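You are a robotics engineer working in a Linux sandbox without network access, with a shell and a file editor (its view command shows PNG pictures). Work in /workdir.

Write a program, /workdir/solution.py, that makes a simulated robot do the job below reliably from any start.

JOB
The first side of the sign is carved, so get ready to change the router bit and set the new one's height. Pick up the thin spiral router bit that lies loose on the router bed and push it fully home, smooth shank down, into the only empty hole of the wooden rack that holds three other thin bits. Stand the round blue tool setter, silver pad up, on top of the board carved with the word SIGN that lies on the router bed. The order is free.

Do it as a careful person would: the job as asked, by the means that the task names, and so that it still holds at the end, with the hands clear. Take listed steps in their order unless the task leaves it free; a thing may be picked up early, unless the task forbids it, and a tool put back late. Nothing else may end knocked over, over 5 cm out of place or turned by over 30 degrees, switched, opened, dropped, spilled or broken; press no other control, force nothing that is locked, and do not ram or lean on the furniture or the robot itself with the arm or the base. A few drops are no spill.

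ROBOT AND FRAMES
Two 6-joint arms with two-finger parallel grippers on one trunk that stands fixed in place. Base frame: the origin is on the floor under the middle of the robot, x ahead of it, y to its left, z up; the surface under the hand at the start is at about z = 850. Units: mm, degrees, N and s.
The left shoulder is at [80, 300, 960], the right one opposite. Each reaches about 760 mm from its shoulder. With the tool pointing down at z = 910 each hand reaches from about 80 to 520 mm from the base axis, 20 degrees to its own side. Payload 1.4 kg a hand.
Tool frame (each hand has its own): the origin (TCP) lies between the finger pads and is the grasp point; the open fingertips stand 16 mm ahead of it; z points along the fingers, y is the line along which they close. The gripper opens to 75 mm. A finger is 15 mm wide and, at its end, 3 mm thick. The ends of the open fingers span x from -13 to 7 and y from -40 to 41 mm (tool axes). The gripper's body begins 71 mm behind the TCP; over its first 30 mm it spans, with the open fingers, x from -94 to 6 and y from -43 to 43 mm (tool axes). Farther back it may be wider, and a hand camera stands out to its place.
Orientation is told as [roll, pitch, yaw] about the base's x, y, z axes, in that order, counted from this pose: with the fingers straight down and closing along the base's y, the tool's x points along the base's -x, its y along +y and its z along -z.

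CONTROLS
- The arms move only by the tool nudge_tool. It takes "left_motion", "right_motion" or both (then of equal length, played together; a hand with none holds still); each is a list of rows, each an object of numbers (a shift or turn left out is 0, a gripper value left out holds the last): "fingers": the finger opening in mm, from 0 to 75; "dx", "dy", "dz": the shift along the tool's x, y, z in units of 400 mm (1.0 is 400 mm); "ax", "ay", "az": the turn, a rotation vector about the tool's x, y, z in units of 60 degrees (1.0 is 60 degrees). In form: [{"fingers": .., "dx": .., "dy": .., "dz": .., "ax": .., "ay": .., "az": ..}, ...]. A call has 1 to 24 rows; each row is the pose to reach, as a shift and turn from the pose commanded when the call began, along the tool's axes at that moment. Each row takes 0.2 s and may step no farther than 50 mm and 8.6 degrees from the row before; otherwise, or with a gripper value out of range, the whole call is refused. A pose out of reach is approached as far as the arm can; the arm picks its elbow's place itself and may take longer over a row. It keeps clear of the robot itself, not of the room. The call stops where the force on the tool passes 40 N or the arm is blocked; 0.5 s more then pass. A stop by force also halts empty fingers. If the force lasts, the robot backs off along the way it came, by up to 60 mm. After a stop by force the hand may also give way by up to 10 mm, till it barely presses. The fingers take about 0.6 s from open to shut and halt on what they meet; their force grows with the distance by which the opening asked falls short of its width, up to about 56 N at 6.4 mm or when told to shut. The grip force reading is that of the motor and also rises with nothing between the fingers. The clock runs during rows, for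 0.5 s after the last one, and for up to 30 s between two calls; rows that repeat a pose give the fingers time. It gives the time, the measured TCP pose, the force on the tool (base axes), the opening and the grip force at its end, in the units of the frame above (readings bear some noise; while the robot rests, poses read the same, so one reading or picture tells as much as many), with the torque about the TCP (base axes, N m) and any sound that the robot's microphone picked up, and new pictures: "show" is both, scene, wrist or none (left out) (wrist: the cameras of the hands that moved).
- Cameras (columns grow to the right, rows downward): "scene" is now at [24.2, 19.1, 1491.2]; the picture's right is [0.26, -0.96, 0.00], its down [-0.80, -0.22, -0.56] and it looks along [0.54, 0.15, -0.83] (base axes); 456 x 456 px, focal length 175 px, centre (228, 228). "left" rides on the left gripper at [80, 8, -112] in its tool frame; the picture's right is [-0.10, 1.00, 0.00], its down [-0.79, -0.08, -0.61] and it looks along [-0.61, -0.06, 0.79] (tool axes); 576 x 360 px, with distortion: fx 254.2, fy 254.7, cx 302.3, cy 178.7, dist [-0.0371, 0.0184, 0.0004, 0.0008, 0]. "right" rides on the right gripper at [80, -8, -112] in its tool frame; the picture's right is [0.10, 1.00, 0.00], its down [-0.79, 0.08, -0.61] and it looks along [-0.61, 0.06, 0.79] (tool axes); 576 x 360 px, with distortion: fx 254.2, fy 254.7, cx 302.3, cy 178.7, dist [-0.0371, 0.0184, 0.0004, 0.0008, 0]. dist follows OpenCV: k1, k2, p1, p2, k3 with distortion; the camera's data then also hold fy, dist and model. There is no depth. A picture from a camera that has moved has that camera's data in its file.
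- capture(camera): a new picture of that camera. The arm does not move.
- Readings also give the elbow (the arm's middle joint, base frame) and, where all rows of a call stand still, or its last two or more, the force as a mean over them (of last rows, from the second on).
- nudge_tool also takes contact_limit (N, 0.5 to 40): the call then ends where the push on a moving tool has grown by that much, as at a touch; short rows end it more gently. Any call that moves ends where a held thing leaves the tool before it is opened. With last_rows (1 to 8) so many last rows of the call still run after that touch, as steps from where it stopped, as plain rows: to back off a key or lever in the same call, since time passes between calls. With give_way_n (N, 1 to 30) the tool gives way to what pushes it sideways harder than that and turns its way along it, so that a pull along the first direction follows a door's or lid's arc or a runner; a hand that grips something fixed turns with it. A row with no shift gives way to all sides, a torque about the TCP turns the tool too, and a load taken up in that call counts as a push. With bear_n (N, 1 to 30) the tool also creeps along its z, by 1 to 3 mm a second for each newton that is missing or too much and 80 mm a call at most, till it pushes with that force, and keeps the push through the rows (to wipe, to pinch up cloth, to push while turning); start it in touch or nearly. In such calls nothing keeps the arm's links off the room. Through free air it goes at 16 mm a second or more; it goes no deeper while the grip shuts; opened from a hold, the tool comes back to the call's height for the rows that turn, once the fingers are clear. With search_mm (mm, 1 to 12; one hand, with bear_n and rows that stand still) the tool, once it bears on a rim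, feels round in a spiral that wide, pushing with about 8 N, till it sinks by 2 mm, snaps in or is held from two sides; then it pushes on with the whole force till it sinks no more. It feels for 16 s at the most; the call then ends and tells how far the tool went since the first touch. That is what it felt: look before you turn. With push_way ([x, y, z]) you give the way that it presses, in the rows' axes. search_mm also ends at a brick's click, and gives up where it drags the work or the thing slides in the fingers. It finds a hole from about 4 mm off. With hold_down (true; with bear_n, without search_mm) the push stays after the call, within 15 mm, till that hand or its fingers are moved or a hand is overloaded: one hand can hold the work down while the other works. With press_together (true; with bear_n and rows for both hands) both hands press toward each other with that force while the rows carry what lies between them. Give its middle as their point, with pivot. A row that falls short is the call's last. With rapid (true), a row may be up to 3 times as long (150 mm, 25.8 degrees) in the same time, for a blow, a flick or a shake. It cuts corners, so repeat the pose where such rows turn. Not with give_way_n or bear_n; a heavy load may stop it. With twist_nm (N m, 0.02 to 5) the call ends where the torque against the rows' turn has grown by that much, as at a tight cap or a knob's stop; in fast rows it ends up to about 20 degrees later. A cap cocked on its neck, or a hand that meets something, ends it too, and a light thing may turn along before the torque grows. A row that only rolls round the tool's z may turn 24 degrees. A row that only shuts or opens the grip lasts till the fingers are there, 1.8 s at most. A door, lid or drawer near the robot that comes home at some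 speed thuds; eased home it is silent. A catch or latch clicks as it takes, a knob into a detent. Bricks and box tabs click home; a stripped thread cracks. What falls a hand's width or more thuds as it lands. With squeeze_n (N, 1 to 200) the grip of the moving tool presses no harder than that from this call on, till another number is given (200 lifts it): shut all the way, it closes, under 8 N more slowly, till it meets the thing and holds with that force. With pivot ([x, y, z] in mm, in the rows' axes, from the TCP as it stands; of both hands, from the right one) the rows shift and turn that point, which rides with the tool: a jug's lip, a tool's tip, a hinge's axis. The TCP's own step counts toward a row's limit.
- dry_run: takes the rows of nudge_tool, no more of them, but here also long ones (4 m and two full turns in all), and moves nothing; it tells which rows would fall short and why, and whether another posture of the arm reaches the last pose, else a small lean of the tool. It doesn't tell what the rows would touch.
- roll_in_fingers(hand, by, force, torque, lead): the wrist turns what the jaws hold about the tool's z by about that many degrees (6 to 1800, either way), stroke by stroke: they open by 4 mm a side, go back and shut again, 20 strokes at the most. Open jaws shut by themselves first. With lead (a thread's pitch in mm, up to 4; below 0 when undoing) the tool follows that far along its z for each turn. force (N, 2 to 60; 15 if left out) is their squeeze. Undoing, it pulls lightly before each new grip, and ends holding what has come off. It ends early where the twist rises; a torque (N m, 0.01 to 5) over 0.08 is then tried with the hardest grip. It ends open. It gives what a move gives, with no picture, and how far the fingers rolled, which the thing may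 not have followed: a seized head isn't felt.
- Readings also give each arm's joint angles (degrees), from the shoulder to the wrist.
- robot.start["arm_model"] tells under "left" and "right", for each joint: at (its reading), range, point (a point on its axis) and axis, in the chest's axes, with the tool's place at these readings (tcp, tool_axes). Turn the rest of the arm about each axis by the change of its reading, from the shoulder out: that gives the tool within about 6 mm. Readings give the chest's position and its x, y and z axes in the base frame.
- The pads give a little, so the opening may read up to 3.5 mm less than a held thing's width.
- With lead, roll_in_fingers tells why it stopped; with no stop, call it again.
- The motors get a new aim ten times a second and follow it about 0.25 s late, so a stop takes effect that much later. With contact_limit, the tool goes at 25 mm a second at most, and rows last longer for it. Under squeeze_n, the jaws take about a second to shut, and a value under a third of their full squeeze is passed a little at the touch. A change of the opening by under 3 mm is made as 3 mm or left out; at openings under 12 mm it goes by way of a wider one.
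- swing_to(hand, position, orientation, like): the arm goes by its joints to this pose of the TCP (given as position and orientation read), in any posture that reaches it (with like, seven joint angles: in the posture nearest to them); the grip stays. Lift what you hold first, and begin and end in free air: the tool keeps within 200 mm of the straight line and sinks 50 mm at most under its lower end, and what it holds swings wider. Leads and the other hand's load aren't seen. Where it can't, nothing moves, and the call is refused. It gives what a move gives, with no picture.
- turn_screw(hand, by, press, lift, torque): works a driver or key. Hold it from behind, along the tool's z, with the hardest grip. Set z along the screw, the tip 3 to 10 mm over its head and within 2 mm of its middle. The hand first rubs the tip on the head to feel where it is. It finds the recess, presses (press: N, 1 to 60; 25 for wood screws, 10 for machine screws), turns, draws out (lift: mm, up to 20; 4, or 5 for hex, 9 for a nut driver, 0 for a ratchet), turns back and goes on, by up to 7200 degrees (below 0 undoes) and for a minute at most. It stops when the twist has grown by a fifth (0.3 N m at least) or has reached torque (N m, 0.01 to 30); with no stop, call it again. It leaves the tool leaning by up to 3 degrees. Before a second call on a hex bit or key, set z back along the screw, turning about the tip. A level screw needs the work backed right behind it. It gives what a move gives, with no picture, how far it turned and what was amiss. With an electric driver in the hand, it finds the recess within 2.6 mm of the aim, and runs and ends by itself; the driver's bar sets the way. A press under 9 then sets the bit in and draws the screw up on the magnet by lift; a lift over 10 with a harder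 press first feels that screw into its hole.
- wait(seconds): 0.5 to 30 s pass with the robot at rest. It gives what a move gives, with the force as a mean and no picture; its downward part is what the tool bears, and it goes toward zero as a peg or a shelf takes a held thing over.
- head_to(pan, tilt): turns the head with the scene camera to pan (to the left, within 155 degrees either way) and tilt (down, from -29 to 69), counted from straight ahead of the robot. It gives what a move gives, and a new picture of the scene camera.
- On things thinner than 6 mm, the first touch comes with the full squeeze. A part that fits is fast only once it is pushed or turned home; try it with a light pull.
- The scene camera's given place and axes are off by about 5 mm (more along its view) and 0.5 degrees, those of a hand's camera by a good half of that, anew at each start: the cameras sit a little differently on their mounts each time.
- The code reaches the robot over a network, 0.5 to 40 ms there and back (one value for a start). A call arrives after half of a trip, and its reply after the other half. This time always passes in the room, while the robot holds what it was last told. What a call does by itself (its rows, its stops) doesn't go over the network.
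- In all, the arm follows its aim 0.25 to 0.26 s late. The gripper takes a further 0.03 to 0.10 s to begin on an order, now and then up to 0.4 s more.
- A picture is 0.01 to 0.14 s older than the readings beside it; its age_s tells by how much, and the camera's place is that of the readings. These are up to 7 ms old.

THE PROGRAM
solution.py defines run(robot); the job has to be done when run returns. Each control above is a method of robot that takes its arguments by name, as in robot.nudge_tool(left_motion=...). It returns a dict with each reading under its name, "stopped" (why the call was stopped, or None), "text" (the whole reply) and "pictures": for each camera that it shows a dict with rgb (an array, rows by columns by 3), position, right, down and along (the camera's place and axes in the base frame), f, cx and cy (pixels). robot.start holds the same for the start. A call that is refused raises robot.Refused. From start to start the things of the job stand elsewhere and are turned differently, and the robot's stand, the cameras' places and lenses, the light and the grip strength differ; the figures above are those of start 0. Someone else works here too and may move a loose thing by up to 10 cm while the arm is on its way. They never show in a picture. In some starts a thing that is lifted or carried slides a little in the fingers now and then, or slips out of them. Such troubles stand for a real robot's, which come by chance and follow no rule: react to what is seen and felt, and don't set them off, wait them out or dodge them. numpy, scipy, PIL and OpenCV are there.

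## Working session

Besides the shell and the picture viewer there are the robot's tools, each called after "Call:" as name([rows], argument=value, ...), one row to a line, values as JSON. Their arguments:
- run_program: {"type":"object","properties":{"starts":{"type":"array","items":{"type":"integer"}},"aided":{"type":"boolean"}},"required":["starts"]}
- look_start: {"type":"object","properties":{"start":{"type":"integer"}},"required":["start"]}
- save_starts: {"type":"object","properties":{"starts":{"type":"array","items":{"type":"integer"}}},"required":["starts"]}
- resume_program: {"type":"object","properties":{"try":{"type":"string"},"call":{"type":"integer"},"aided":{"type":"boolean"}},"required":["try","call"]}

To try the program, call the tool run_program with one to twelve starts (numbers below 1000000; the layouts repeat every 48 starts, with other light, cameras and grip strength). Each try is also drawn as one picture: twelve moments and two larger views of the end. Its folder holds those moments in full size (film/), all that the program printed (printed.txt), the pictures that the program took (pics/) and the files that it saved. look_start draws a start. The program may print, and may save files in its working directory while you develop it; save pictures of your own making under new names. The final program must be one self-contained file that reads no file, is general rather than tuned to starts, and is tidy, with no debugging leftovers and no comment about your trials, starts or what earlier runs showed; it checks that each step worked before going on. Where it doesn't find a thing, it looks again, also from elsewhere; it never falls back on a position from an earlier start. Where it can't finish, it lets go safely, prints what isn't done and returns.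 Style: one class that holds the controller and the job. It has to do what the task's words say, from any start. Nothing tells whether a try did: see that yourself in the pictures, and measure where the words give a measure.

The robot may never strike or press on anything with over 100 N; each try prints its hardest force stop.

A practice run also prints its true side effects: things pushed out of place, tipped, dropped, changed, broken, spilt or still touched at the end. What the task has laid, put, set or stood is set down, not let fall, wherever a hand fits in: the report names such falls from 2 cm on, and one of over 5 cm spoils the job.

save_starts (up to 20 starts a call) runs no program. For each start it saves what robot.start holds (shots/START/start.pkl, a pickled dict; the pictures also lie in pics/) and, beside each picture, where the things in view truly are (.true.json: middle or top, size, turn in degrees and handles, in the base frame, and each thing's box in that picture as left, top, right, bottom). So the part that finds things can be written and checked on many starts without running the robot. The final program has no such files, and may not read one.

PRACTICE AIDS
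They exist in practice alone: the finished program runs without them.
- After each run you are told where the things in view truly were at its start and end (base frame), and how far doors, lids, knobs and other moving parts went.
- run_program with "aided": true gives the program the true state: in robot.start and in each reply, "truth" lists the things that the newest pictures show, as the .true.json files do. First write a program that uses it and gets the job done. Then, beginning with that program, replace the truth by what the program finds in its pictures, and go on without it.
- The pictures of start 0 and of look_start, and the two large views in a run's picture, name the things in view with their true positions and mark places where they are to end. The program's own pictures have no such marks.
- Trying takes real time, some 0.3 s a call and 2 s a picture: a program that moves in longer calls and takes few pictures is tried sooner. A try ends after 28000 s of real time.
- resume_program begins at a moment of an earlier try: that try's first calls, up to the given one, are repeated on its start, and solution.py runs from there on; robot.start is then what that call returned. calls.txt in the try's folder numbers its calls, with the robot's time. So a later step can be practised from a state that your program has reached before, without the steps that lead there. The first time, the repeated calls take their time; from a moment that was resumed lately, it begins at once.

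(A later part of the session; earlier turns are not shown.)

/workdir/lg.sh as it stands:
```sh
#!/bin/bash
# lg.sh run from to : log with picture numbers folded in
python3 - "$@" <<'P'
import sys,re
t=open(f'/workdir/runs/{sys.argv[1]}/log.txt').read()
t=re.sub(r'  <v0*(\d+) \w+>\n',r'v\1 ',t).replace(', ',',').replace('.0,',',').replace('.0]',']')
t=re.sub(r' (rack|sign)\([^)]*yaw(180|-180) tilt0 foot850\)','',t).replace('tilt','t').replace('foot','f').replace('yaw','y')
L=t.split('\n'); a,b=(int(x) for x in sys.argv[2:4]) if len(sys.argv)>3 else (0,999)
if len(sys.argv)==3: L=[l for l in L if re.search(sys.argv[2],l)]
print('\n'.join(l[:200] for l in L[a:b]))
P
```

Call:
run_program(starts=[48,49,50,51,52,54,55,56], aided=true)

```text
start 48: the program ran to its end; ended at 388 s after 354 calls; force stops 0; side effects: none; picture: runs/047_start48/film.png
truly, at the start (base frame, mm): front bit rack hole top [530.0, -228.0, 854.0], turned 180.0 degrees; tool setter middle [623.0, 185.0, 858.0], turned 68.0 degrees; carved sign middle [537.0, 498.0, 856.0], turned -120.0 degrees; ball-nose router bit middle [530.0, -284.0, 873.0], turned 180.0 degrees; bit rack middle [530.0, -270.0, 860.0], turned 180.0 degrees; engraving router bit middle [530.0, -256.0, 873.0], turned 180.0 degrees; tool setter pad middle [623.0, 185.0, 868.0], slid to -0.0 (shut 0.0, open 3.0); down jog key middle [666.0, -458.0, 903.0], slid to -0.0 (shut 0.0, open 3.0); wing nut middle [709.0, 221.0, 876.0], turned -90.0 degrees; hold-down clamp middle [711.0, 221.0, 860.0], turned 91.0 degrees; collet spanner middle [723.0, -298.0, 852.0], turned 0.0 degrees; locating pin middle [660.0, -75.0, 876.0], turned -90.0 degrees; home key middle [749.0, -403.0, 903.0], slid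 to -0.0 (shut 0.0, open 3.0); locating pin middle [690.0, -75.0, 876.0], turned -90.0 degrees; pin block middle [705.0, -75.0, 860.0], turned -90.0 degrees; locating pin middle [720.0, -75.0, 876.0], turned -90.0 degrees
truly, at the end (base frame, mm): spiral router bit middle [530.0, -230.0, 873.0], turned -171.0 degrees; front bit rack hole top [529.0, -230.0, 854.0], turned -179.0 degrees; tool setter middle [601.0, 462.0, 870.0], turned 100.0 degrees; carved sign middle [591.0, 472.0, 856.0], turned -123.0 degrees; engraving router bit middle [529.0, -258.0, 873.0], turned -179.0 degrees; ball-nose router bit middle [530.0, -286.0, 873.0], turned -179.0 degrees; fine router bit middle [530.0, -314.0, 873.0], turned -179.0 degrees; bit rack middle [530.0, -272.0, 860.0], turned -179.0 degrees; forward jog key middle [670.0, -403.0, 903.0], slid to -0.0 (shut 0.0, open 3.0); down jog key middle [666.0, -458.0, 903.0], slid to -0.0 (shut 0.0, open 3.0); right jog key middle [695.0, -430.0, 903.0], slid to -0.0 (shut 0.0, open 3.0); collet spanner middle [723.0, -298.0, 852.0], turned 0.0 degrees; locating pin middle [660.0, -75.0, 876.0], turned -90.0 degrees; up jog key middle [722.0, -458.0, 903.0], slid to -0.0 (shut 0.0, open 3.0); pin block middle [705.0, -75.0, 860.0], turned -90.0 degrees; program dial middle [685.0, -515.0, 909.0], turned to 180.0 degrees (shut 0.0, open 180.0)
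truly, parts that move: tool setter pad slides from 0 (shut) to 3 (open) mm: -0 at the start, -0 to -0 on the way, -0 at the end; down jog key slides from 0 (shut) to 3 (open) mm: -0 at the start, -0 to -0 on the way, -0 at the end; home key slides from 0 (shut) to 3 (open) mm: -0 at the start, -0 to -0 on the way, -0 at the end; program dial turns from 0 (shut) to 180 (open) degrees: 180 at the start, 180 to 180 on the way, 180 at the end; pause key slides from 0 (shut) to 3 (open) mm: -0 at the start, -0 to -0 on the way, -0 at the end; forward jog key slides from 0 (shut) to 3 (open) mm: -0 at the start, -0 to -0 on the way, -0 at the end; right jog key slides from 0 (shut) to 3 (open) mm: -0 at the start, -0 to -0 on the way, -0 at the end; up jog key slides from 0 (shut) to 3 (open) mm: -0 at the start, -0 to -0 on the way, -0 at the end

start 49: the program ran to its end; ended at 409 s after 369 calls; force stops 0; side effects: none; picture: runs/047_start49/film.png
truly, at the start (base frame, mm): front bit rack hole top [480.0, -328.0, 854.0], turned 180.0 degrees; tool setter middle [554.0, 141.0, 858.0], turned -54.0 degrees; carved sign middle [478.0, 378.0, 856.0], turned -54.0 degrees; engraving router bit middle [480.0, -356.0, 873.0], turned 180.0 degrees; bit rack middle [480.0, -370.0, 860.0], turned 180.0 degrees; tool setter pad middle [554.0, 141.0, 868.0], slid to -0.0 (shut 0.0, open 3.0); pin block middle [655.0, -175.0, 860.0], turned -90.0 degrees; collet spanner middle [673.0, -398.0, 852.0], turned 0.0 degrees; forward jog key middle [620.0, -503.0, 903.0], slid to -0.0 (shut 0.0, open 3.0); left jog key middle [645.0, -476.0, 903.0], slid to -0.0 (shut 0.0, open 3.0); wing nut middle [659.0, 121.0, 876.0], turned -90.0 degrees; hold-down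 clamp middle [661.0, 121.0, 860.0], turned 91.0 degrees; clamp bolt middle [659.0, 121.0, 863.0], turned -90.0 degrees; down jog key middle [616.0, -558.0, 903.0], slid to -0.0 (shut 0.0, open 3.0); right jog key middle [645.0, -530.0, 903.0], slid to -0.0 (shut 0.0, open 3.0); back jog key middle [670.0, -503.0, 903.0], slid to -0.0 (shut 0.0, open 3.0)
truly, at the end (base frame, mm): spiral router bit middle [475.0, -330.0, 873.0], turned 175.0 degrees; front bit rack hole top [475.0, -330.0, 854.0], turned -177.0 degrees; tool setter middle [476.0, 378.0, 870.0], turned -14.0 degrees; carved sign middle [478.0, 378.0, 856.0], turned -53.0 degrees; engraving router bit middle [477.0, -358.0, 873.0], turned -177.0 degrees; ball-nose router bit middle [478.0, -386.0, 873.0], turned -177.0 degrees; fine router bit middle [479.0, -414.0, 873.0], turned -177.0 degrees; bit rack middle [477.0, -372.0, 860.0], turned -177.0 degrees; left jog key middle [645.0, -476.0, 903.0], slid to -0.0 (shut 0.0, open 3.0); collet spanner middle [673.0, -398.0, 852.0], turned 0.0 degrees; back jog key middle [670.0, -503.0, 903.0], slid to -0.0 (shut 0.0, open 3.0); locating pin middle [610.0, -175.0, 876.0], turned -90.0 degrees; home key middle [699.0, -503.0, 903.0], slid to -0.0 (shut 0.0, open 3.0); locating pin middle [640.0, -175.0, 876.0], turned -90.0 degrees; pin block middle [655.0, -175.0, 860.0], turned -90.0 degrees; locating pin middle [670.0, -175.0, 876.0], turned -90.0 degrees
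truly, parts that move: tool setter pad slides from 0 (shut) to 3 (open) mm: -0 at the start, -0 to -0 on the way, -0 at the end; forward jog key slides from 0 (shut) to 3 (open) mm: -0 at the start, -0 to -0 on the way, -0 at the end; left jog key slides from 0 (shut) to 3 (open) mm: -0 at the start, -0 to -0 on the way, -0 at the end; down jog key slides from 0 (shut) to 3 (open) mm: -0 at the start, -0 to -0 on the way, -0 at the end; right jog key slides from 0 (shut) to 3 (open) mm: -0 at the start, -0 to -0 on the way, -0 at the end; back jog key slides from 0 (shut) to 3 (open) mm: -0 at the start, -0 to -0 on the way, -0 at the end; home key slides from 0 (shut) to 3 (open) mm: -0 at the start, -0 to -0 on the way, -0 at the end; up jog key slides from 0 (shut) to 3 (open) mm: -0 at the start, -0 to -0 on the way, -0 at the end

start 50: the program ran to its end; ended at 299 s after 270 calls; force stops 0; side effects: none; picture: runs/047_start50/film.png
truly, at the start (base frame, mm): spiral router bit middle [469.0, -180.0, 852.0], turned 90.0 degrees; front bit rack hole top [480.0, -278.0, 854.0], turned 180.0 degrees; tool setter middle [465.0, 67.0, 858.0], turned 118.0 degrees; carved sign middle [412.0, 303.0, 856.0], turned 110.0 degrees; engraving router bit middle [480.0, -306.0, 873.0], turned 180.0 degrees; bit rack middle [480.0, -320.0, 860.0], turned 180.0 degrees; ball-nose router bit middle [480.0, -334.0, 873.0], turned 180.0 degrees; tool setter pad middle [465.0, 67.0, 868.0], slid to -0.0 (shut 0.0, open 3.0); forward jog key middle [620.0, -453.0, 903.0], slid to -0.0 (shut 0.0, open 3.0); left jog key middle [645.0, -426.0, 903.0], slid to -0.0 (shut 0.0, open 3.0); locating pin middle [610.0, -125.0, 876.0], turned -90.0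 degrees; collet spanner middle [673.0, -348.0, 852.0], turned 0.0 degrees; wing nut middle [659.0, 171.0, 876.0], turned -90.0 degrees; hold-down clamp middle [661.0, 171.0, 860.0], turned 91.0 degrees; down jog key middle [616.0, -508.0, 903.0], slid to -0.0 (shut 0.0, open 3.0); locating pin middle [640.0, -125.0, 876.0], turned -90.0 degrees
truly, at the end (base frame, mm): spiral router bit middle [483.0, -281.0, 873.0], turned 177.0 degrees; front bit rack hole top [483.0, -282.0, 854.0], turned 179.0 degrees; tool setter middle [411.0, 308.0, 870.0], turned 158.0 degrees; carved sign middle [412.0, 303.0, 856.0], turned 110.0 degrees; engraving router bit middle [482.0, -309.0, 873.0], turned 179.0 degrees; ball-nose router bit middle [482.0, -337.0, 873.0], turned 179.0 degrees; bit rack middle [482.0, -324.0, 860.0], turned 179.0 degrees; fine router bit middle [481.0, -365.0, 873.0], turned 179.0 degrees; collet spanner middle [673.0, -348.0, 852.0], turned 0.0 degrees; down jog key middle [616.0, -508.0, 903.0], slid to -0.0 (shut 0.0, open 3.0); locating pin middle [610.0, -125.0, 876.0], turned -90.0 degrees; locating pin middle [640.0, -125.0, 876.0], turned -90.0 degrees; pin block middle [655.0, -125.0, 860.0], turned -90.0 degrees; tool setter pad middle [411.0, 308.0, 880.0], slid to -0.0 (shut 0.0, open 3.0); locating pin middle [670.0, -125.0, 876.0], turned -90.0 degrees; program dial middle [635.0, -565.0, 909.0], turned to 180.0 degrees (shut 0.0, open 180.0)
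truly, parts that move: tool setter pad slides from 0 (shut) to 3 (open) mm: -0 at the start, -0 to -0 on the way, -0 at the end; forward jog key slides from 0 (shut) to 3 (open) mm: -0 at the start, -0 to -0 on the way, -0 at the end; left jog key slides from 0 (shut) to 3 (open) mm: -0 at the start, -0 to -0 on the way, -0 at the end; down jog key slides from 0 (shut) to 3 (open) mm: -0 at the start, -0 to -0 on the way, -0 at the end; right jog key slides from 0 (shut) to 3 (open) mm: -0 at the start, -0 to -0 on the way, -0 at the end; home key slides from 0 (shut) to 3 (open) mm: -0 at the start, -0 to -0 on the way, -0 at the end; back jog key slides from 0 (shut) to 3 (open) mm: -0 at the start, -0 to -0 on the way, -0 at the end; up jog key slides from 0 (shut) to 3 (open) mm: -0 at the start, -0 to -0 on the way, -0 at the end

start 51: the program ran to its end; ended at 335 s after 321 calls; force stops 0; side effects: none; picture: runs/047_start51/film.png
truly, at the start (base frame, mm): spiral router bit middle [419.0, -180.0, 852.0], turned 90.0 degrees; front bit rack hole top [430.0, -278.0, 854.0], turned 180.0 degrees; tool setter middle [409.0, 127.0, 858.0], turned 33.0 degrees; carved sign middle [485.0, 397.0, 856.0], turned 77.0 degrees; engraving router bit middle [430.0, -306.0, 873.0], turned 180.0 degrees; bit rack middle [430.0, -320.0, 860.0], turned 180.0 degrees; ball-nose router bit middle [430.0, -334.0, 873.0], turned 180.0 degrees; tool setter pad middle [409.0, 127.0, 868.0], slid to -0.0 (shut 0.0, open 3.0); forward jog key middle [570.0, -453.0, 903.0], slid to -0.0 (shut 0.0, open 3.0); collet spanner middle [623.0, -348.0, 852.0], turned 0.0 degrees; locating pin middle [560.0, -125.0, 876.0], turned -90.0 degrees; wing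 nut middle [609.0, 171.0, 876.0], turned -90.0 degrees; hold-down clamp middle [611.0, 171.0, 860.0], turned 91.0 degrees; locating pin middle [590.0, -125.0, 876.0], turned -90.0 degrees; right jog key middle [595.0, -480.0, 903.0], slid to -0.0 (shut 0.0, open 3.0); down jog key middle [566.0, -508.0, 903.0], slid to -0.0 (shut 0.0, open 3.0)
truly, at the end (base frame, mm): spiral router bit middle [431.0, -281.0, 873.0], turned -178.0 degrees; front bit rack hole top [431.0, -281.0, 854.0], turned 180.0 degrees; tool setter middle [487.0, 393.0, 870.0], turned 77.0 degrees; carved sign middle [485.0, 397.0, 856.0], turned 77.0 degrees; engraving router bit middle [431.0, -309.0, 873.0], turned 180.0 degrees; ball-nose router bit middle [431.0, -337.0, 873.0], turned 180.0 degrees; fine router bit middle [431.0, -365.0, 873.0], turned 180.0 degrees; bit rack middle [431.0, -323.0, 860.0], turned 180.0 degrees; down jog key middle [566.0, -508.0, 903.0], slid to -0.0 (shut 0.0, open 3.0); collet spanner middle [623.0, -348.0, 852.0], turned 0.0 degrees; locating pin middle [560.0, -125.0, 876.0], turned -90.0 degrees; locating pin middle [590.0, -125.0, 876.0], turned -90.0 degrees; pin block middle [605.0, -125.0, 860.0], turned -90.0 degrees; program dial middle [585.0, -565.0, 909.0], turned to 180.0 degrees (shut 0.0, open 180.0); locating pin middle [620.0, -125.0, 876.0], turned -90.0 degrees; marker pen middle [694.0, -228.0, 859.0], turned -84.0 degrees
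truly, parts that move: tool setter pad slides from 0 (shut) to 3 (open) mm: -0 at the start, -0 to -0 on the way, -0 at the end; forward jog key slides from 0 (shut) to 3 (open) mm: -0 at the start, -0 to -0 on the way, -0 at the end; right jog key slides from 0 (shut) to 3 (open) mm: -0 at the start, -0 to -0 on the way, -0 at the end; down jog key slides from 0 (shut) to 3 (open) mm: -0 at the start, -0 to -0 on the way, -0 at the end; back jog key slides from 0 (shut) to 3 (open) mm: -0 at the start, -0 to -0 on the way, -0 at the end; program dial turns from 0 (shut) to 180 (open) degrees: 180 at the start, 180 to 180 on the way, 180 at the end; up jog key slides from 0 (shut) to 3 (open) mm: -0 at the start, -0 to -0 on the way, -0 at the end; power switch turns from 0 (shut) to 90 (open) degrees: 0 at the start, 0 to 0 on the way, 0 at the end

start 52: the program ran to its end; ended at 284 s after 257 calls; force stops 0; side effects: none; picture: runs/047_start52/film.png
truly, at the start (base frame, mm): spiral router bit middle [469.0, -180.0, 852.0], turned 90.0 degrees; front bit rack hole top [480.0, -278.0, 854.0], turned 180.0 degrees; tool setter middle [487.0, 70.0, 858.0], turned -86.0 degrees; carved sign middle [415.0, 439.0, 856.0], turned 66.0 degrees; engraving router bit middle [480.0, -306.0, 873.0], turned 180.0 degrees; bit rack middle [480.0, -320.0, 860.0], turned 180.0 degrees; ball-nose router bit middle [480.0, -334.0, 873.0], turned 180.0 degrees; tool setter pad middle [487.0, 70.0, 868.0], slid to -0.0 (shut 0.0, open 3.0); forward jog key middle [620.0, -453.0, 903.0], slid to -0.0 (shut 0.0, open 3.0); locating pin middle [610.0, -125.0, 876.0], turned -90.0 degrees; collet spanner middle [673.0, -348.0, 852.0], turned 0.0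 degrees; wing nut middle [659.0, 171.0, 876.0], turned -90.0 degrees; hold-down clamp middle [661.0, 171.0, 860.0], turned 91.0 degrees; down jog key middle [616.0, -508.0, 903.0], slid to -0.0 (shut 0.0, open 3.0); locating pin middle [640.0, -125.0, 876.0], turned -90.0 degrees; right jog key middle [645.0, -480.0, 903.0], slid to -0.0 (shut 0.0, open 3.0)
truly, at the end (base frame, mm): spiral router bit middle [482.0, -279.0, 873.0], turned -179.0 degrees; front bit rack hole top [482.0, -279.0, 854.0], turned 179.0 degrees; tool setter middle [414.0, 436.0, 870.0], turned -34.0 degrees; carved sign middle [415.0, 439.0, 856.0], turned 66.0 degrees; engraving router bit middle [481.0, -307.0, 873.0], turned 179.0 degrees; ball-nose router bit middle [481.0, -335.0, 873.0], turned 179.0 degrees; fine router bit middle [481.0, -363.0, 873.0], turned 179.0 degrees; bit rack middle [481.0, -321.0, 860.0], turned 179.0 degrees; left jog key middle [645.0, -426.0, 903.0], slid to -0.0 (shut 0.0, open 3.0); down jog key middle [616.0, -508.0, 903.0], slid to -0.0 (shut 0.0, open 3.0); tool setter pad middle [414.0, 436.0, 880.0], slid to -0.0 (shut 0.0, open 3.0); collet spanner middle [673.0, -348.0, 852.0], turned 0.0 degrees; locating pin middle [610.0, -125.0, 876.0], turned -90.0 degrees; locating pin middle [640.0, -125.0, 876.0], turned -90.0 degrees; pin block middle [655.0, -125.0, 860.0], turned -90.0 degrees; locating pin middle [670.0, -125.0, 876.0], turned -90.0 degrees
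truly, parts that move: tool setter pad slides from 0 (shut) to 3 (open) mm: -0 at the start, -0 to -0 on the way, -0 at the end; forward jog key slides from 0 (shut) to 3 (open) mm: -0 at the start, -0 to -0 on the way, -0 at the end; down jog key slides from 0 (shut) to 3 (open) mm: -0 at the start, -0 to -0 on the way, -0 at the end; right jog key slides from 0 (shut) to 3 (open) mm: -0 at the start, -0 to -0 on the way, -0 at the end; up jog key slides from 0 (shut) to 3 (open) mm: -0 at the start, -0 to -0 on the way, -0 at the end; left jog key slides from 0 (shut) to 3 (open) mm: -0 at the start, -0 to -0 on the way, -0 at the end; back jog key slides from 0 (shut) to 3 (open) mm: -0 at the start, -0 to -0 on the way, -0 at the end; home key slides from 0 (shut) to 3 (open) mm: -0 at the start, -0 to -0 on the way, -0 at the end

start 54: the program ran to its end; ended at 493 s after 457 calls; force stops 0; side effects: none; picture: runs/047_start54/film.png
truly, at the start (base frame, mm): front bit rack hole top [480.0, -278.0, 854.0], turned 180.0 degrees; tool setter middle [528.0, 107.0, 858.0], turned -98.0 degrees; carved sign middle [463.0, 277.0, 856.0], turned 170.0 degrees; engraving router bit middle [480.0, -306.0, 873.0], turned 180.0 degrees; bit rack middle [480.0, -320.0, 860.0], turned 180.0 degrees; ball-nose router bit middle [480.0, -334.0, 873.0], turned 180.0 degrees; tool setter pad middle [528.0, 107.0, 868.0], slid to -0.0 (shut 0.0, open 3.0); forward jog key middle [620.0, -453.0, 903.0], slid to -0.0 (shut 0.0, open 3.0); left jog key middle [645.0, -426.0, 903.0], slid to -0.0 (shut 0.0, open 3.0); locating pin middle [610.0, -125.0, 876.0], turned -90.0 degrees; collet spanner middle [673.0, -348.0, 852.0], turned 0.0 degrees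; hold-down clamp middle [661.0, 171.0, 860.0], turned 91.0 degrees; down jog key middle [616.0, -508.0, 903.0], slid to -0.0 (shut 0.0, open 3.0); locating pin middle [640.0, -125.0, 876.0], turned -90.0 degrees; right jog key middle [645.0, -480.0, 903.0], slid to -0.0 (shut 0.0, open 3.0); back jog key middle [670.0, -453.0, 903.0], slid to -0.0 (shut 0.0, open 3.0)
truly, at the end (base frame, mm): spiral router bit middle [477.0, -286.0, 873.0], turned -126.0 degrees; front bit rack hole top [477.0, -287.0, 854.0], turned -176.0 degrees; tool setter middle [468.0, 272.0, 870.0], turned -79.0 degrees; carved sign middle [463.0, 277.0, 856.0], turned 170.0 degrees; engraving router bit middle [479.0, -315.0, 873.0], turned -176.0 degrees; ball-nose router bit middle [480.0, -343.0, 873.0], turned -176.0 degrees; fine router bit middle [482.0, -371.0, 873.0], turned -176.0 degrees; bit rack middle [479.0, -329.0, 860.0], turned -176.0 degrees; down jog key middle [616.0, -508.0, 903.0], slid to -0.0 (shut 0.0, open 3.0); collet spanner middle [673.0, -348.0, 852.0], turned 0.0 degrees; locating pin middle [610.0, -125.0, 876.0], turned -90.0 degrees; locating pin middle [640.0, -125.0, 876.0], turned -90.0 degrees; pin block middle [655.0, -125.0, 860.0], turned -90.0 degrees; program dial middle [635.0, -565.0, 909.0], turned to 180.0 degrees (shut 0.0, open 180.0); locating pin middle [670.0, -125.0, 876.0], turned -90.0 degrees; marker pen middle [744.0, -228.0, 859.0], turned -84.0 degrees
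truly, parts that move: tool setter pad slides from 0 (shut) to 3 (open) mm: -0 at the start, -0 to -0 on the way, -0 at the end; forward jog key slides from 0 (shut) to 3 (open) mm: -0 at the start, -0 to -0 on the way, -0 at the end; left jog key slides from 0 (shut) to 3 (open) mm: -0 at the start, -0 to -0 on the way, -0 at the end; down jog key slides from 0 (shut) to 3 (open) mm: -0 at the start, -0 to -0 on the way, -0 at the end; right jog key slides from 0 (shut) to 3 (open) mm: -0 at the start, -0 to -0 on the way, -0 at the end; back jog key slides from 0 (shut) to 3 (open) mm: -0 at the start, -0 to -0 on the way, -0 at the end; home key slides from 0 (shut) to 3 (open) mm: -0 at the start, -0 to -0 on the way, -0 at the end; up jog key slides from 0 (shut) to 3 (open) mm: -0 at the start, -0 to -0 on the way, -0 at the end

start 55: the program ran to its end; ended at 274 s after 245 calls; force stops 0; side effects: none; picture: runs/047_start55/film.png
truly, at the start (base frame, mm): spiral router bit middle [419.0, -130.0, 852.0], turned 90.0 degrees; front bit rack hole top [430.0, -228.0, 854.0], turned 180.0 degrees; tool setter middle [363.0, 170.0, 858.0], turned -18.0 degrees; carved sign middle [372.0, 495.0, 856.0], turned 91.0 degrees; fine router bit middle [430.0, -312.0, 873.0], turned 180.0 degrees; ball-nose router bit middle [430.0, -284.0, 873.0], turned 180.0 degrees; bit rack middle [430.0, -270.0, 860.0], turned 180.0 degrees; tool setter pad middle [363.0, 170.0, 868.0], slid to -0.0 (shut 0.0, open 3.0); hold-down clamp middle [611.0, 221.0, 860.0], turned 91.0 degrees; down jog key middle [566.0, -458.0, 903.0], slid to -0.0 (shut 0.0, open 3.0); collet spanner middle [623.0, -298.0, 852.0], turned 0.0 degrees; up jog key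 middle [622.0, -458.0, 903.0], slid to -0.0 (shut 0.0, open 3.0); locating pin middle [560.0, -75.0, 876.0], turned -90.0 degrees; program dial middle [585.0, -515.0, 909.0], turned to 180.0 degrees (shut 0.0, open 180.0); locating pin middle [590.0, -75.0, 876.0], turned -90.0 degrees; pin block middle [605.0, -75.0, 860.0], turned -90.0 degrees
truly, at the end (base frame, mm): spiral router bit middle [430.0, -230.0, 873.0], turned -125.0 degrees; front bit rack hole top [430.0, -230.0, 854.0], turned -180.0 degrees; tool setter middle [372.0, 501.0, 870.0], turned 40.0 degrees; carved sign middle [372.0, 495.0, 856.0], turned 91.0 degrees; engraving router bit middle [430.0, -258.0, 873.0], turned -180.0 degrees; ball-nose router bit middle [430.0, -286.0, 873.0], turned -180.0 degrees; fine router bit middle [430.0, -314.0, 873.0], turned -180.0 degrees; bit rack middle [430.0, -272.0, 860.0], turned -180.0 degrees; tool setter pad middle [372.0, 501.0, 880.0], slid to -0.0 (shut 0.0, open 3.0); down jog key middle [566.0, -458.0, 903.0], slid to -0.0 (shut 0.0, open 3.0); collet spanner middle [623.0, -298.0, 852.0], turned 0.0 degrees; locating pin middle [560.0, -75.0, 876.0], turned -90.0 degrees; program dial middle [585.0, -515.0, 909.0], turned to 180.0 degrees (shut 0.0, open 180.0); pin block middle [605.0, -75.0, 860.0], turned -90.0 degrees; marker pen middle [694.0, -178.0, 859.0], turned -84.0 degrees; pause key middle [658.0, -522.0, 903.0], slid to -0.0 (shut 0.0, open 3.0)
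truly, parts that move: tool setter pad slides from 0 (shut) to 3 (open) mm: -0 at the start, -0 to -0 on the way, -0 at the end; down jog key slides from 0 (shut) to 3 (open) mm: -0 at the start, -0 to -0 on the way, -0 at the end; up jog key slides from 0 (shut) to 3 (open) mm: -0 at the start, -0 to -0 on the way, -0 at the end; program dial turns from 0 (shut) to 180 (open) degrees: 180 at the start, 180 to 180 on the way, 180 at the end; power switch turns from 0 (shut) to 90 (open) degrees: 0 at the start, 0 to 0 on the way, 0 at the end; home key slides from 0 (shut) to 3 (open) mm: -0 at the start, -0 to -0 on the way, -0 at the end; forward jog key slides from 0 (shut) to 3 (open) mm: -0 at the start, -0 to -0 on the way, -0 at the end; right jog key slides from 0 (shut) to 3 (open) mm: -0 at the start, -0 to -0 on the way, -0 at the end

start 56: the program ran to its end; ended at 289 s after 262 calls; force stops 0; side effects: none; picture: runs/047_start56/film.png
truly, at the start (base frame, mm): front bit rack hole top [530.0, -228.0, 854.0], turned 180.0 degrees; tool setter middle [443.0, 172.0, 858.0], turned -143.0 degrees; carved sign middle [556.0, 372.0, 856.0], turned -10.0 degrees; ball-nose router bit middle [530.0, -284.0, 873.0], turned 180.0 degrees; bit rack middle [530.0, -270.0, 860.0], turned 180.0 degrees; tool setter pad middle [443.0, 172.0, 868.0], slid to -0.0 (shut 0.0, open 3.0); engraving router bit middle [530.0, -256.0, 873.0], turned 180.0 degrees; down jog key middle [666.0, -458.0, 903.0], slid to -0.0 (shut 0.0, open 3.0); hold-down clamp middle [711.0, 221.0, 860.0], turned 91.0 degrees; collet spanner middle [723.0, -298.0, 852.0], turned 0.0 degrees; locating pin middle [660.0, -75.0, 876.0], turned -90.0 degrees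; home key middle [749.0, -403.0, 903.0], slid to -0.0 (shut 0.0, open 3.0); locating pin middle [690.0, -75.0, 876.0], turned -90.0 degrees; pin block middle [705.0, -75.0, 860.0], turned -90.0 degrees; locating pin middle [720.0, -75.0, 876.0], turned -90.0 degrees; marker pen middle [794.0, -178.0, 859.0], turned -84.0 degrees
truly, at the end (base frame, mm): spiral router bit middle [533.0, -228.0, 873.0], turned -126.0 degrees; front bit rack hole top [532.0, -228.0, 854.0], turned 179.0 degrees; tool setter middle [553.0, 370.0, 870.0], turned -117.0 degrees; carved sign middle [556.0, 372.0, 856.0], turned -10.0 degrees; engraving router bit middle [532.0, -256.0, 873.0], turned 179.0 degrees; ball-nose router bit middle [531.0, -283.0, 873.0], turned 179.0 degrees; fine router bit middle [531.0, -311.0, 873.0], turned 179.0 degrees; bit rack middle [531.0, -269.0, 860.0], turned 179.0 degrees; forward jog key middle [670.0, -403.0, 903.0], slid to -0.0 (shut 0.0, open 3.0); collet spanner middle [723.0, -298.0, 852.0], turned 0.0 degrees; right jog key middle [695.0, -430.0, 903.0], slid to -0.0 (shut 0.0, open 3.0); down jog key middle [666.0, -458.0, 903.0], slid to -0.0 (shut 0.0, open 3.0); locating pin middle [660.0, -75.0, 876.0], turned -90.0 degrees; locating pin middle [690.0, -75.0, 876.0], turned -90.0 degrees; up jog key middle [722.0, -458.0, 903.0], slid to -0.0 (shut 0.0, open 3.0); pin block middle [705.0, -75.0, 860.0], turned -90.0 degrees
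truly, parts that move: tool setter pad slides from 0 (shut) to 3 (open) mm: -0 at the start, -0 to -0 on the way, -0 at the end; down jog key slides from 0 (shut) to 3 (open) mm: -0 at the start, -0 to -0 on the way, -0 at the end; home key slides from 0 (shut) to 3 (open) mm: -0 at the start, -0 to -0 on the way, -0 at the end; forward jog key slides from 0 (shut) to 3 (open) mm: -0 at the start, -0 to -0 on the way, -0 at the end; left jog key slides from 0 (shut) to 3 (open) mm: -0 at the start, -0 to -0 on the way, -0 at the end; up jog key slides from 0 (shut) to 3 (open) mm: -0 at the start, -0 to -0 on the way, -0 at the end; program dial turns from 0 (shut) to 180 (open) degrees: 180 at the start, 180 to 180 on the way, 180 at the end; right jog key slides from 0 (shut) to 3 (open) mm: -0 at the start, -0 to -0 on the way, -0 at the end
```

```bash
cd /workdir; ./lg.sh 047_start48 'sign seen|TROUBLE|set down|checked|sign' | cut -c1-220 | head -30; echo; python3 sm.py 047 | cut -c1-200 | head -40
```

```text
v1 signs [[0.043,[550,497.2,862],60]] spots [[624,184,850],[724,208,850]]
v2 sign seen [[540.4,497,863.7],0.054,[-0.93,-1.3]] from [550,497.2,862]
 [46s] touch ft [624.3,182.6,850.3] [-1,-32.1,-12.2] w 75.1  setter(623,185,858 y68 t0 f850) sign(537,498,856 y-120 t0 f850)
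 [48s] gripped ft [627.1,190.8,851] [-0.6,-32.5,-11.5] w 52.9  setter(625,193,859 y69 t1 f850) sign(537,498,856 y-120 t0 f850)
TROUBLE the left arm stopped: stopped in row 7 (left hand): the held thing left the tool; the commanded pose is now the measured one
 [52s] trouble ft [601.6,373.8,884.8] [-0.3,-31.3,7.6] w 0.0  setter(611,289,858 y82 t0 f850) sign(591,471,856 y-123 t0 f850)
v7 signs [[0.041,[610.7,480,862],55],[0.009,[482.7,273.2,862],150]] spots [[616,288,850],[712,212,850]]
v8 sign seen [[599.9,469.6,861.7],0.058,[0.24,-1.5]] from [610.7,480,862]
 [65s] checked ft [514.4,447.9,991.4] [-0.3,-21.8,18.8] w 75.1  setter(611,289,858 y82 t0 f850) sign(591,471,856 y-123 t0 f850)
 [87s] touch ft [613,289.9,863.2] [0.6,-31.9,-1.6] w 74.7  setter(611,289,858 y82 t0 f850) sign(591,471,856 y-123 t0 f850)
 [106s] touch ft [611.9,287.7,852.2] [-1,-31.5,-1] w 74.7  setter(611,289,858 y82 t0 f850) sign(591,472,856 y-123 t0 f850)
 [108s] gripped ft [612.9,295.4,851.5] [-0.2,-31.9,-0.8] w 52.5  setter(612,294,858 y82 t0 f850) sign(591,472,856 y-123 t0 f850)
 [124s] set down ft [600,466.5,865.4] [-0.2,-32.5,17.7] w 52.5  setter(600,463,870 y100 t1 f862) sign(591,472,856 y-123 t0 f850)
v14 sign seen [[600,471.7,860.2],0.059,[-0.08,-0.82]] from [600.4,466.2,861.5]
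 [130s] checked ft [508,435.6,1002.7] [-0.1,-19.3,17.7] w 74.4  setter(601,462,870 y100 t8 f857) sign(591,472,856 y-123 t0 f850)

047_start48 !!the left arm stopped: stopped in row 7 (left hand): the held thing left the tool; the commanded pose is now the measured one | p | rest 12.9/14 h1.5/2 | oh 13.1/14 tail -9.5,2.3 | oh 14.
047_start49 p | p | rest 10.2/10 h2.4/2 | rest 21.6/20 h4.0/2 | rest 13.8/13 h2.9/2 | oh 12.2/13 tail -5.8,1.2 | oh 12.3/13 tail -2.7,5.5 | slid 0.4,-0.7 | oh 13.3/12 tail -3.5,6.0 | slid -0.1,-0.1 | 
047_start50 !!the fingers didn't get round the setter | p | p | rest 13.9/11 h2.2/2 | oh 11.7/11 tail -5.1,0.5 | oh 10.6/11 tail 2.1,6.4 | slid -0.1,-1.1 | oh 8.8/11 tail 3.2,8.3 | slid -0.0,-0.1 | IN
047_start51 p | p | rest 10.6/10 h2.7/1 | rest 19.0/18 h6.2/5 | rest 14.4/14 h3.6/2 | oh 11.5/14 tail -5.5,1.8 | oh 11.2/14 tail 1.6,4.2 | oh 13.4/14 tail -1.7,7.2 | slid 0.1,-0.7 | oh 11.1/14 tail -0
047_start52 p | rest 13.1/12 h1.9/2 | oh 11.0/12 tail -5.6,1.9 | oh 12.1/12 tail -0.0,5.5 | slid -0.2,-0.5 | IN#2 at 1.1,-0.3 h0.0 | d16.8 (0.0,-0.3) | height 25.0 | [282s] [463, -234, 920, 180, 175] 
047_start54 p | p | p | rest 13.1/10 h2.2/3 | oh 10.5/10 tail -5.4,2.6 | oh 10.4/10 tail -0.3,5.9 | slid -0.9,-1.1 | oh 9.5/10 tail 1.6,7.6 | slid -0.1,-0.1 | IN#12 at -0.0,-0.5 h0.0 | d16.2 (0.1,-0.4
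047_start55 p | p | rest 12.3/14 h1.8/2 | oh 13.5/14 tail -9.1,2.3 | oh 14.0/14 tail -2.5,5.7 | slid 0.1,-0.1 | IN#2 at -0.8,-0.5 h0.0 | d16.3 (0.7,-0.6) | height 25.0 | [272s] [430, -230, 873, -125, 
047_start56 p | p | rest 14.2/14 h2.1/2 | oh 13.4/14 tail -7.3,2.3 | oh 11.9/14 tail -2.3,5.4 | slid 0.2,-0.1 | IN#2 at 1.9,1.4 h0.0 | d16.6 (0.1,-0.1) | height 24.0 | [287s] [533, -228, 873, -126, 18
```

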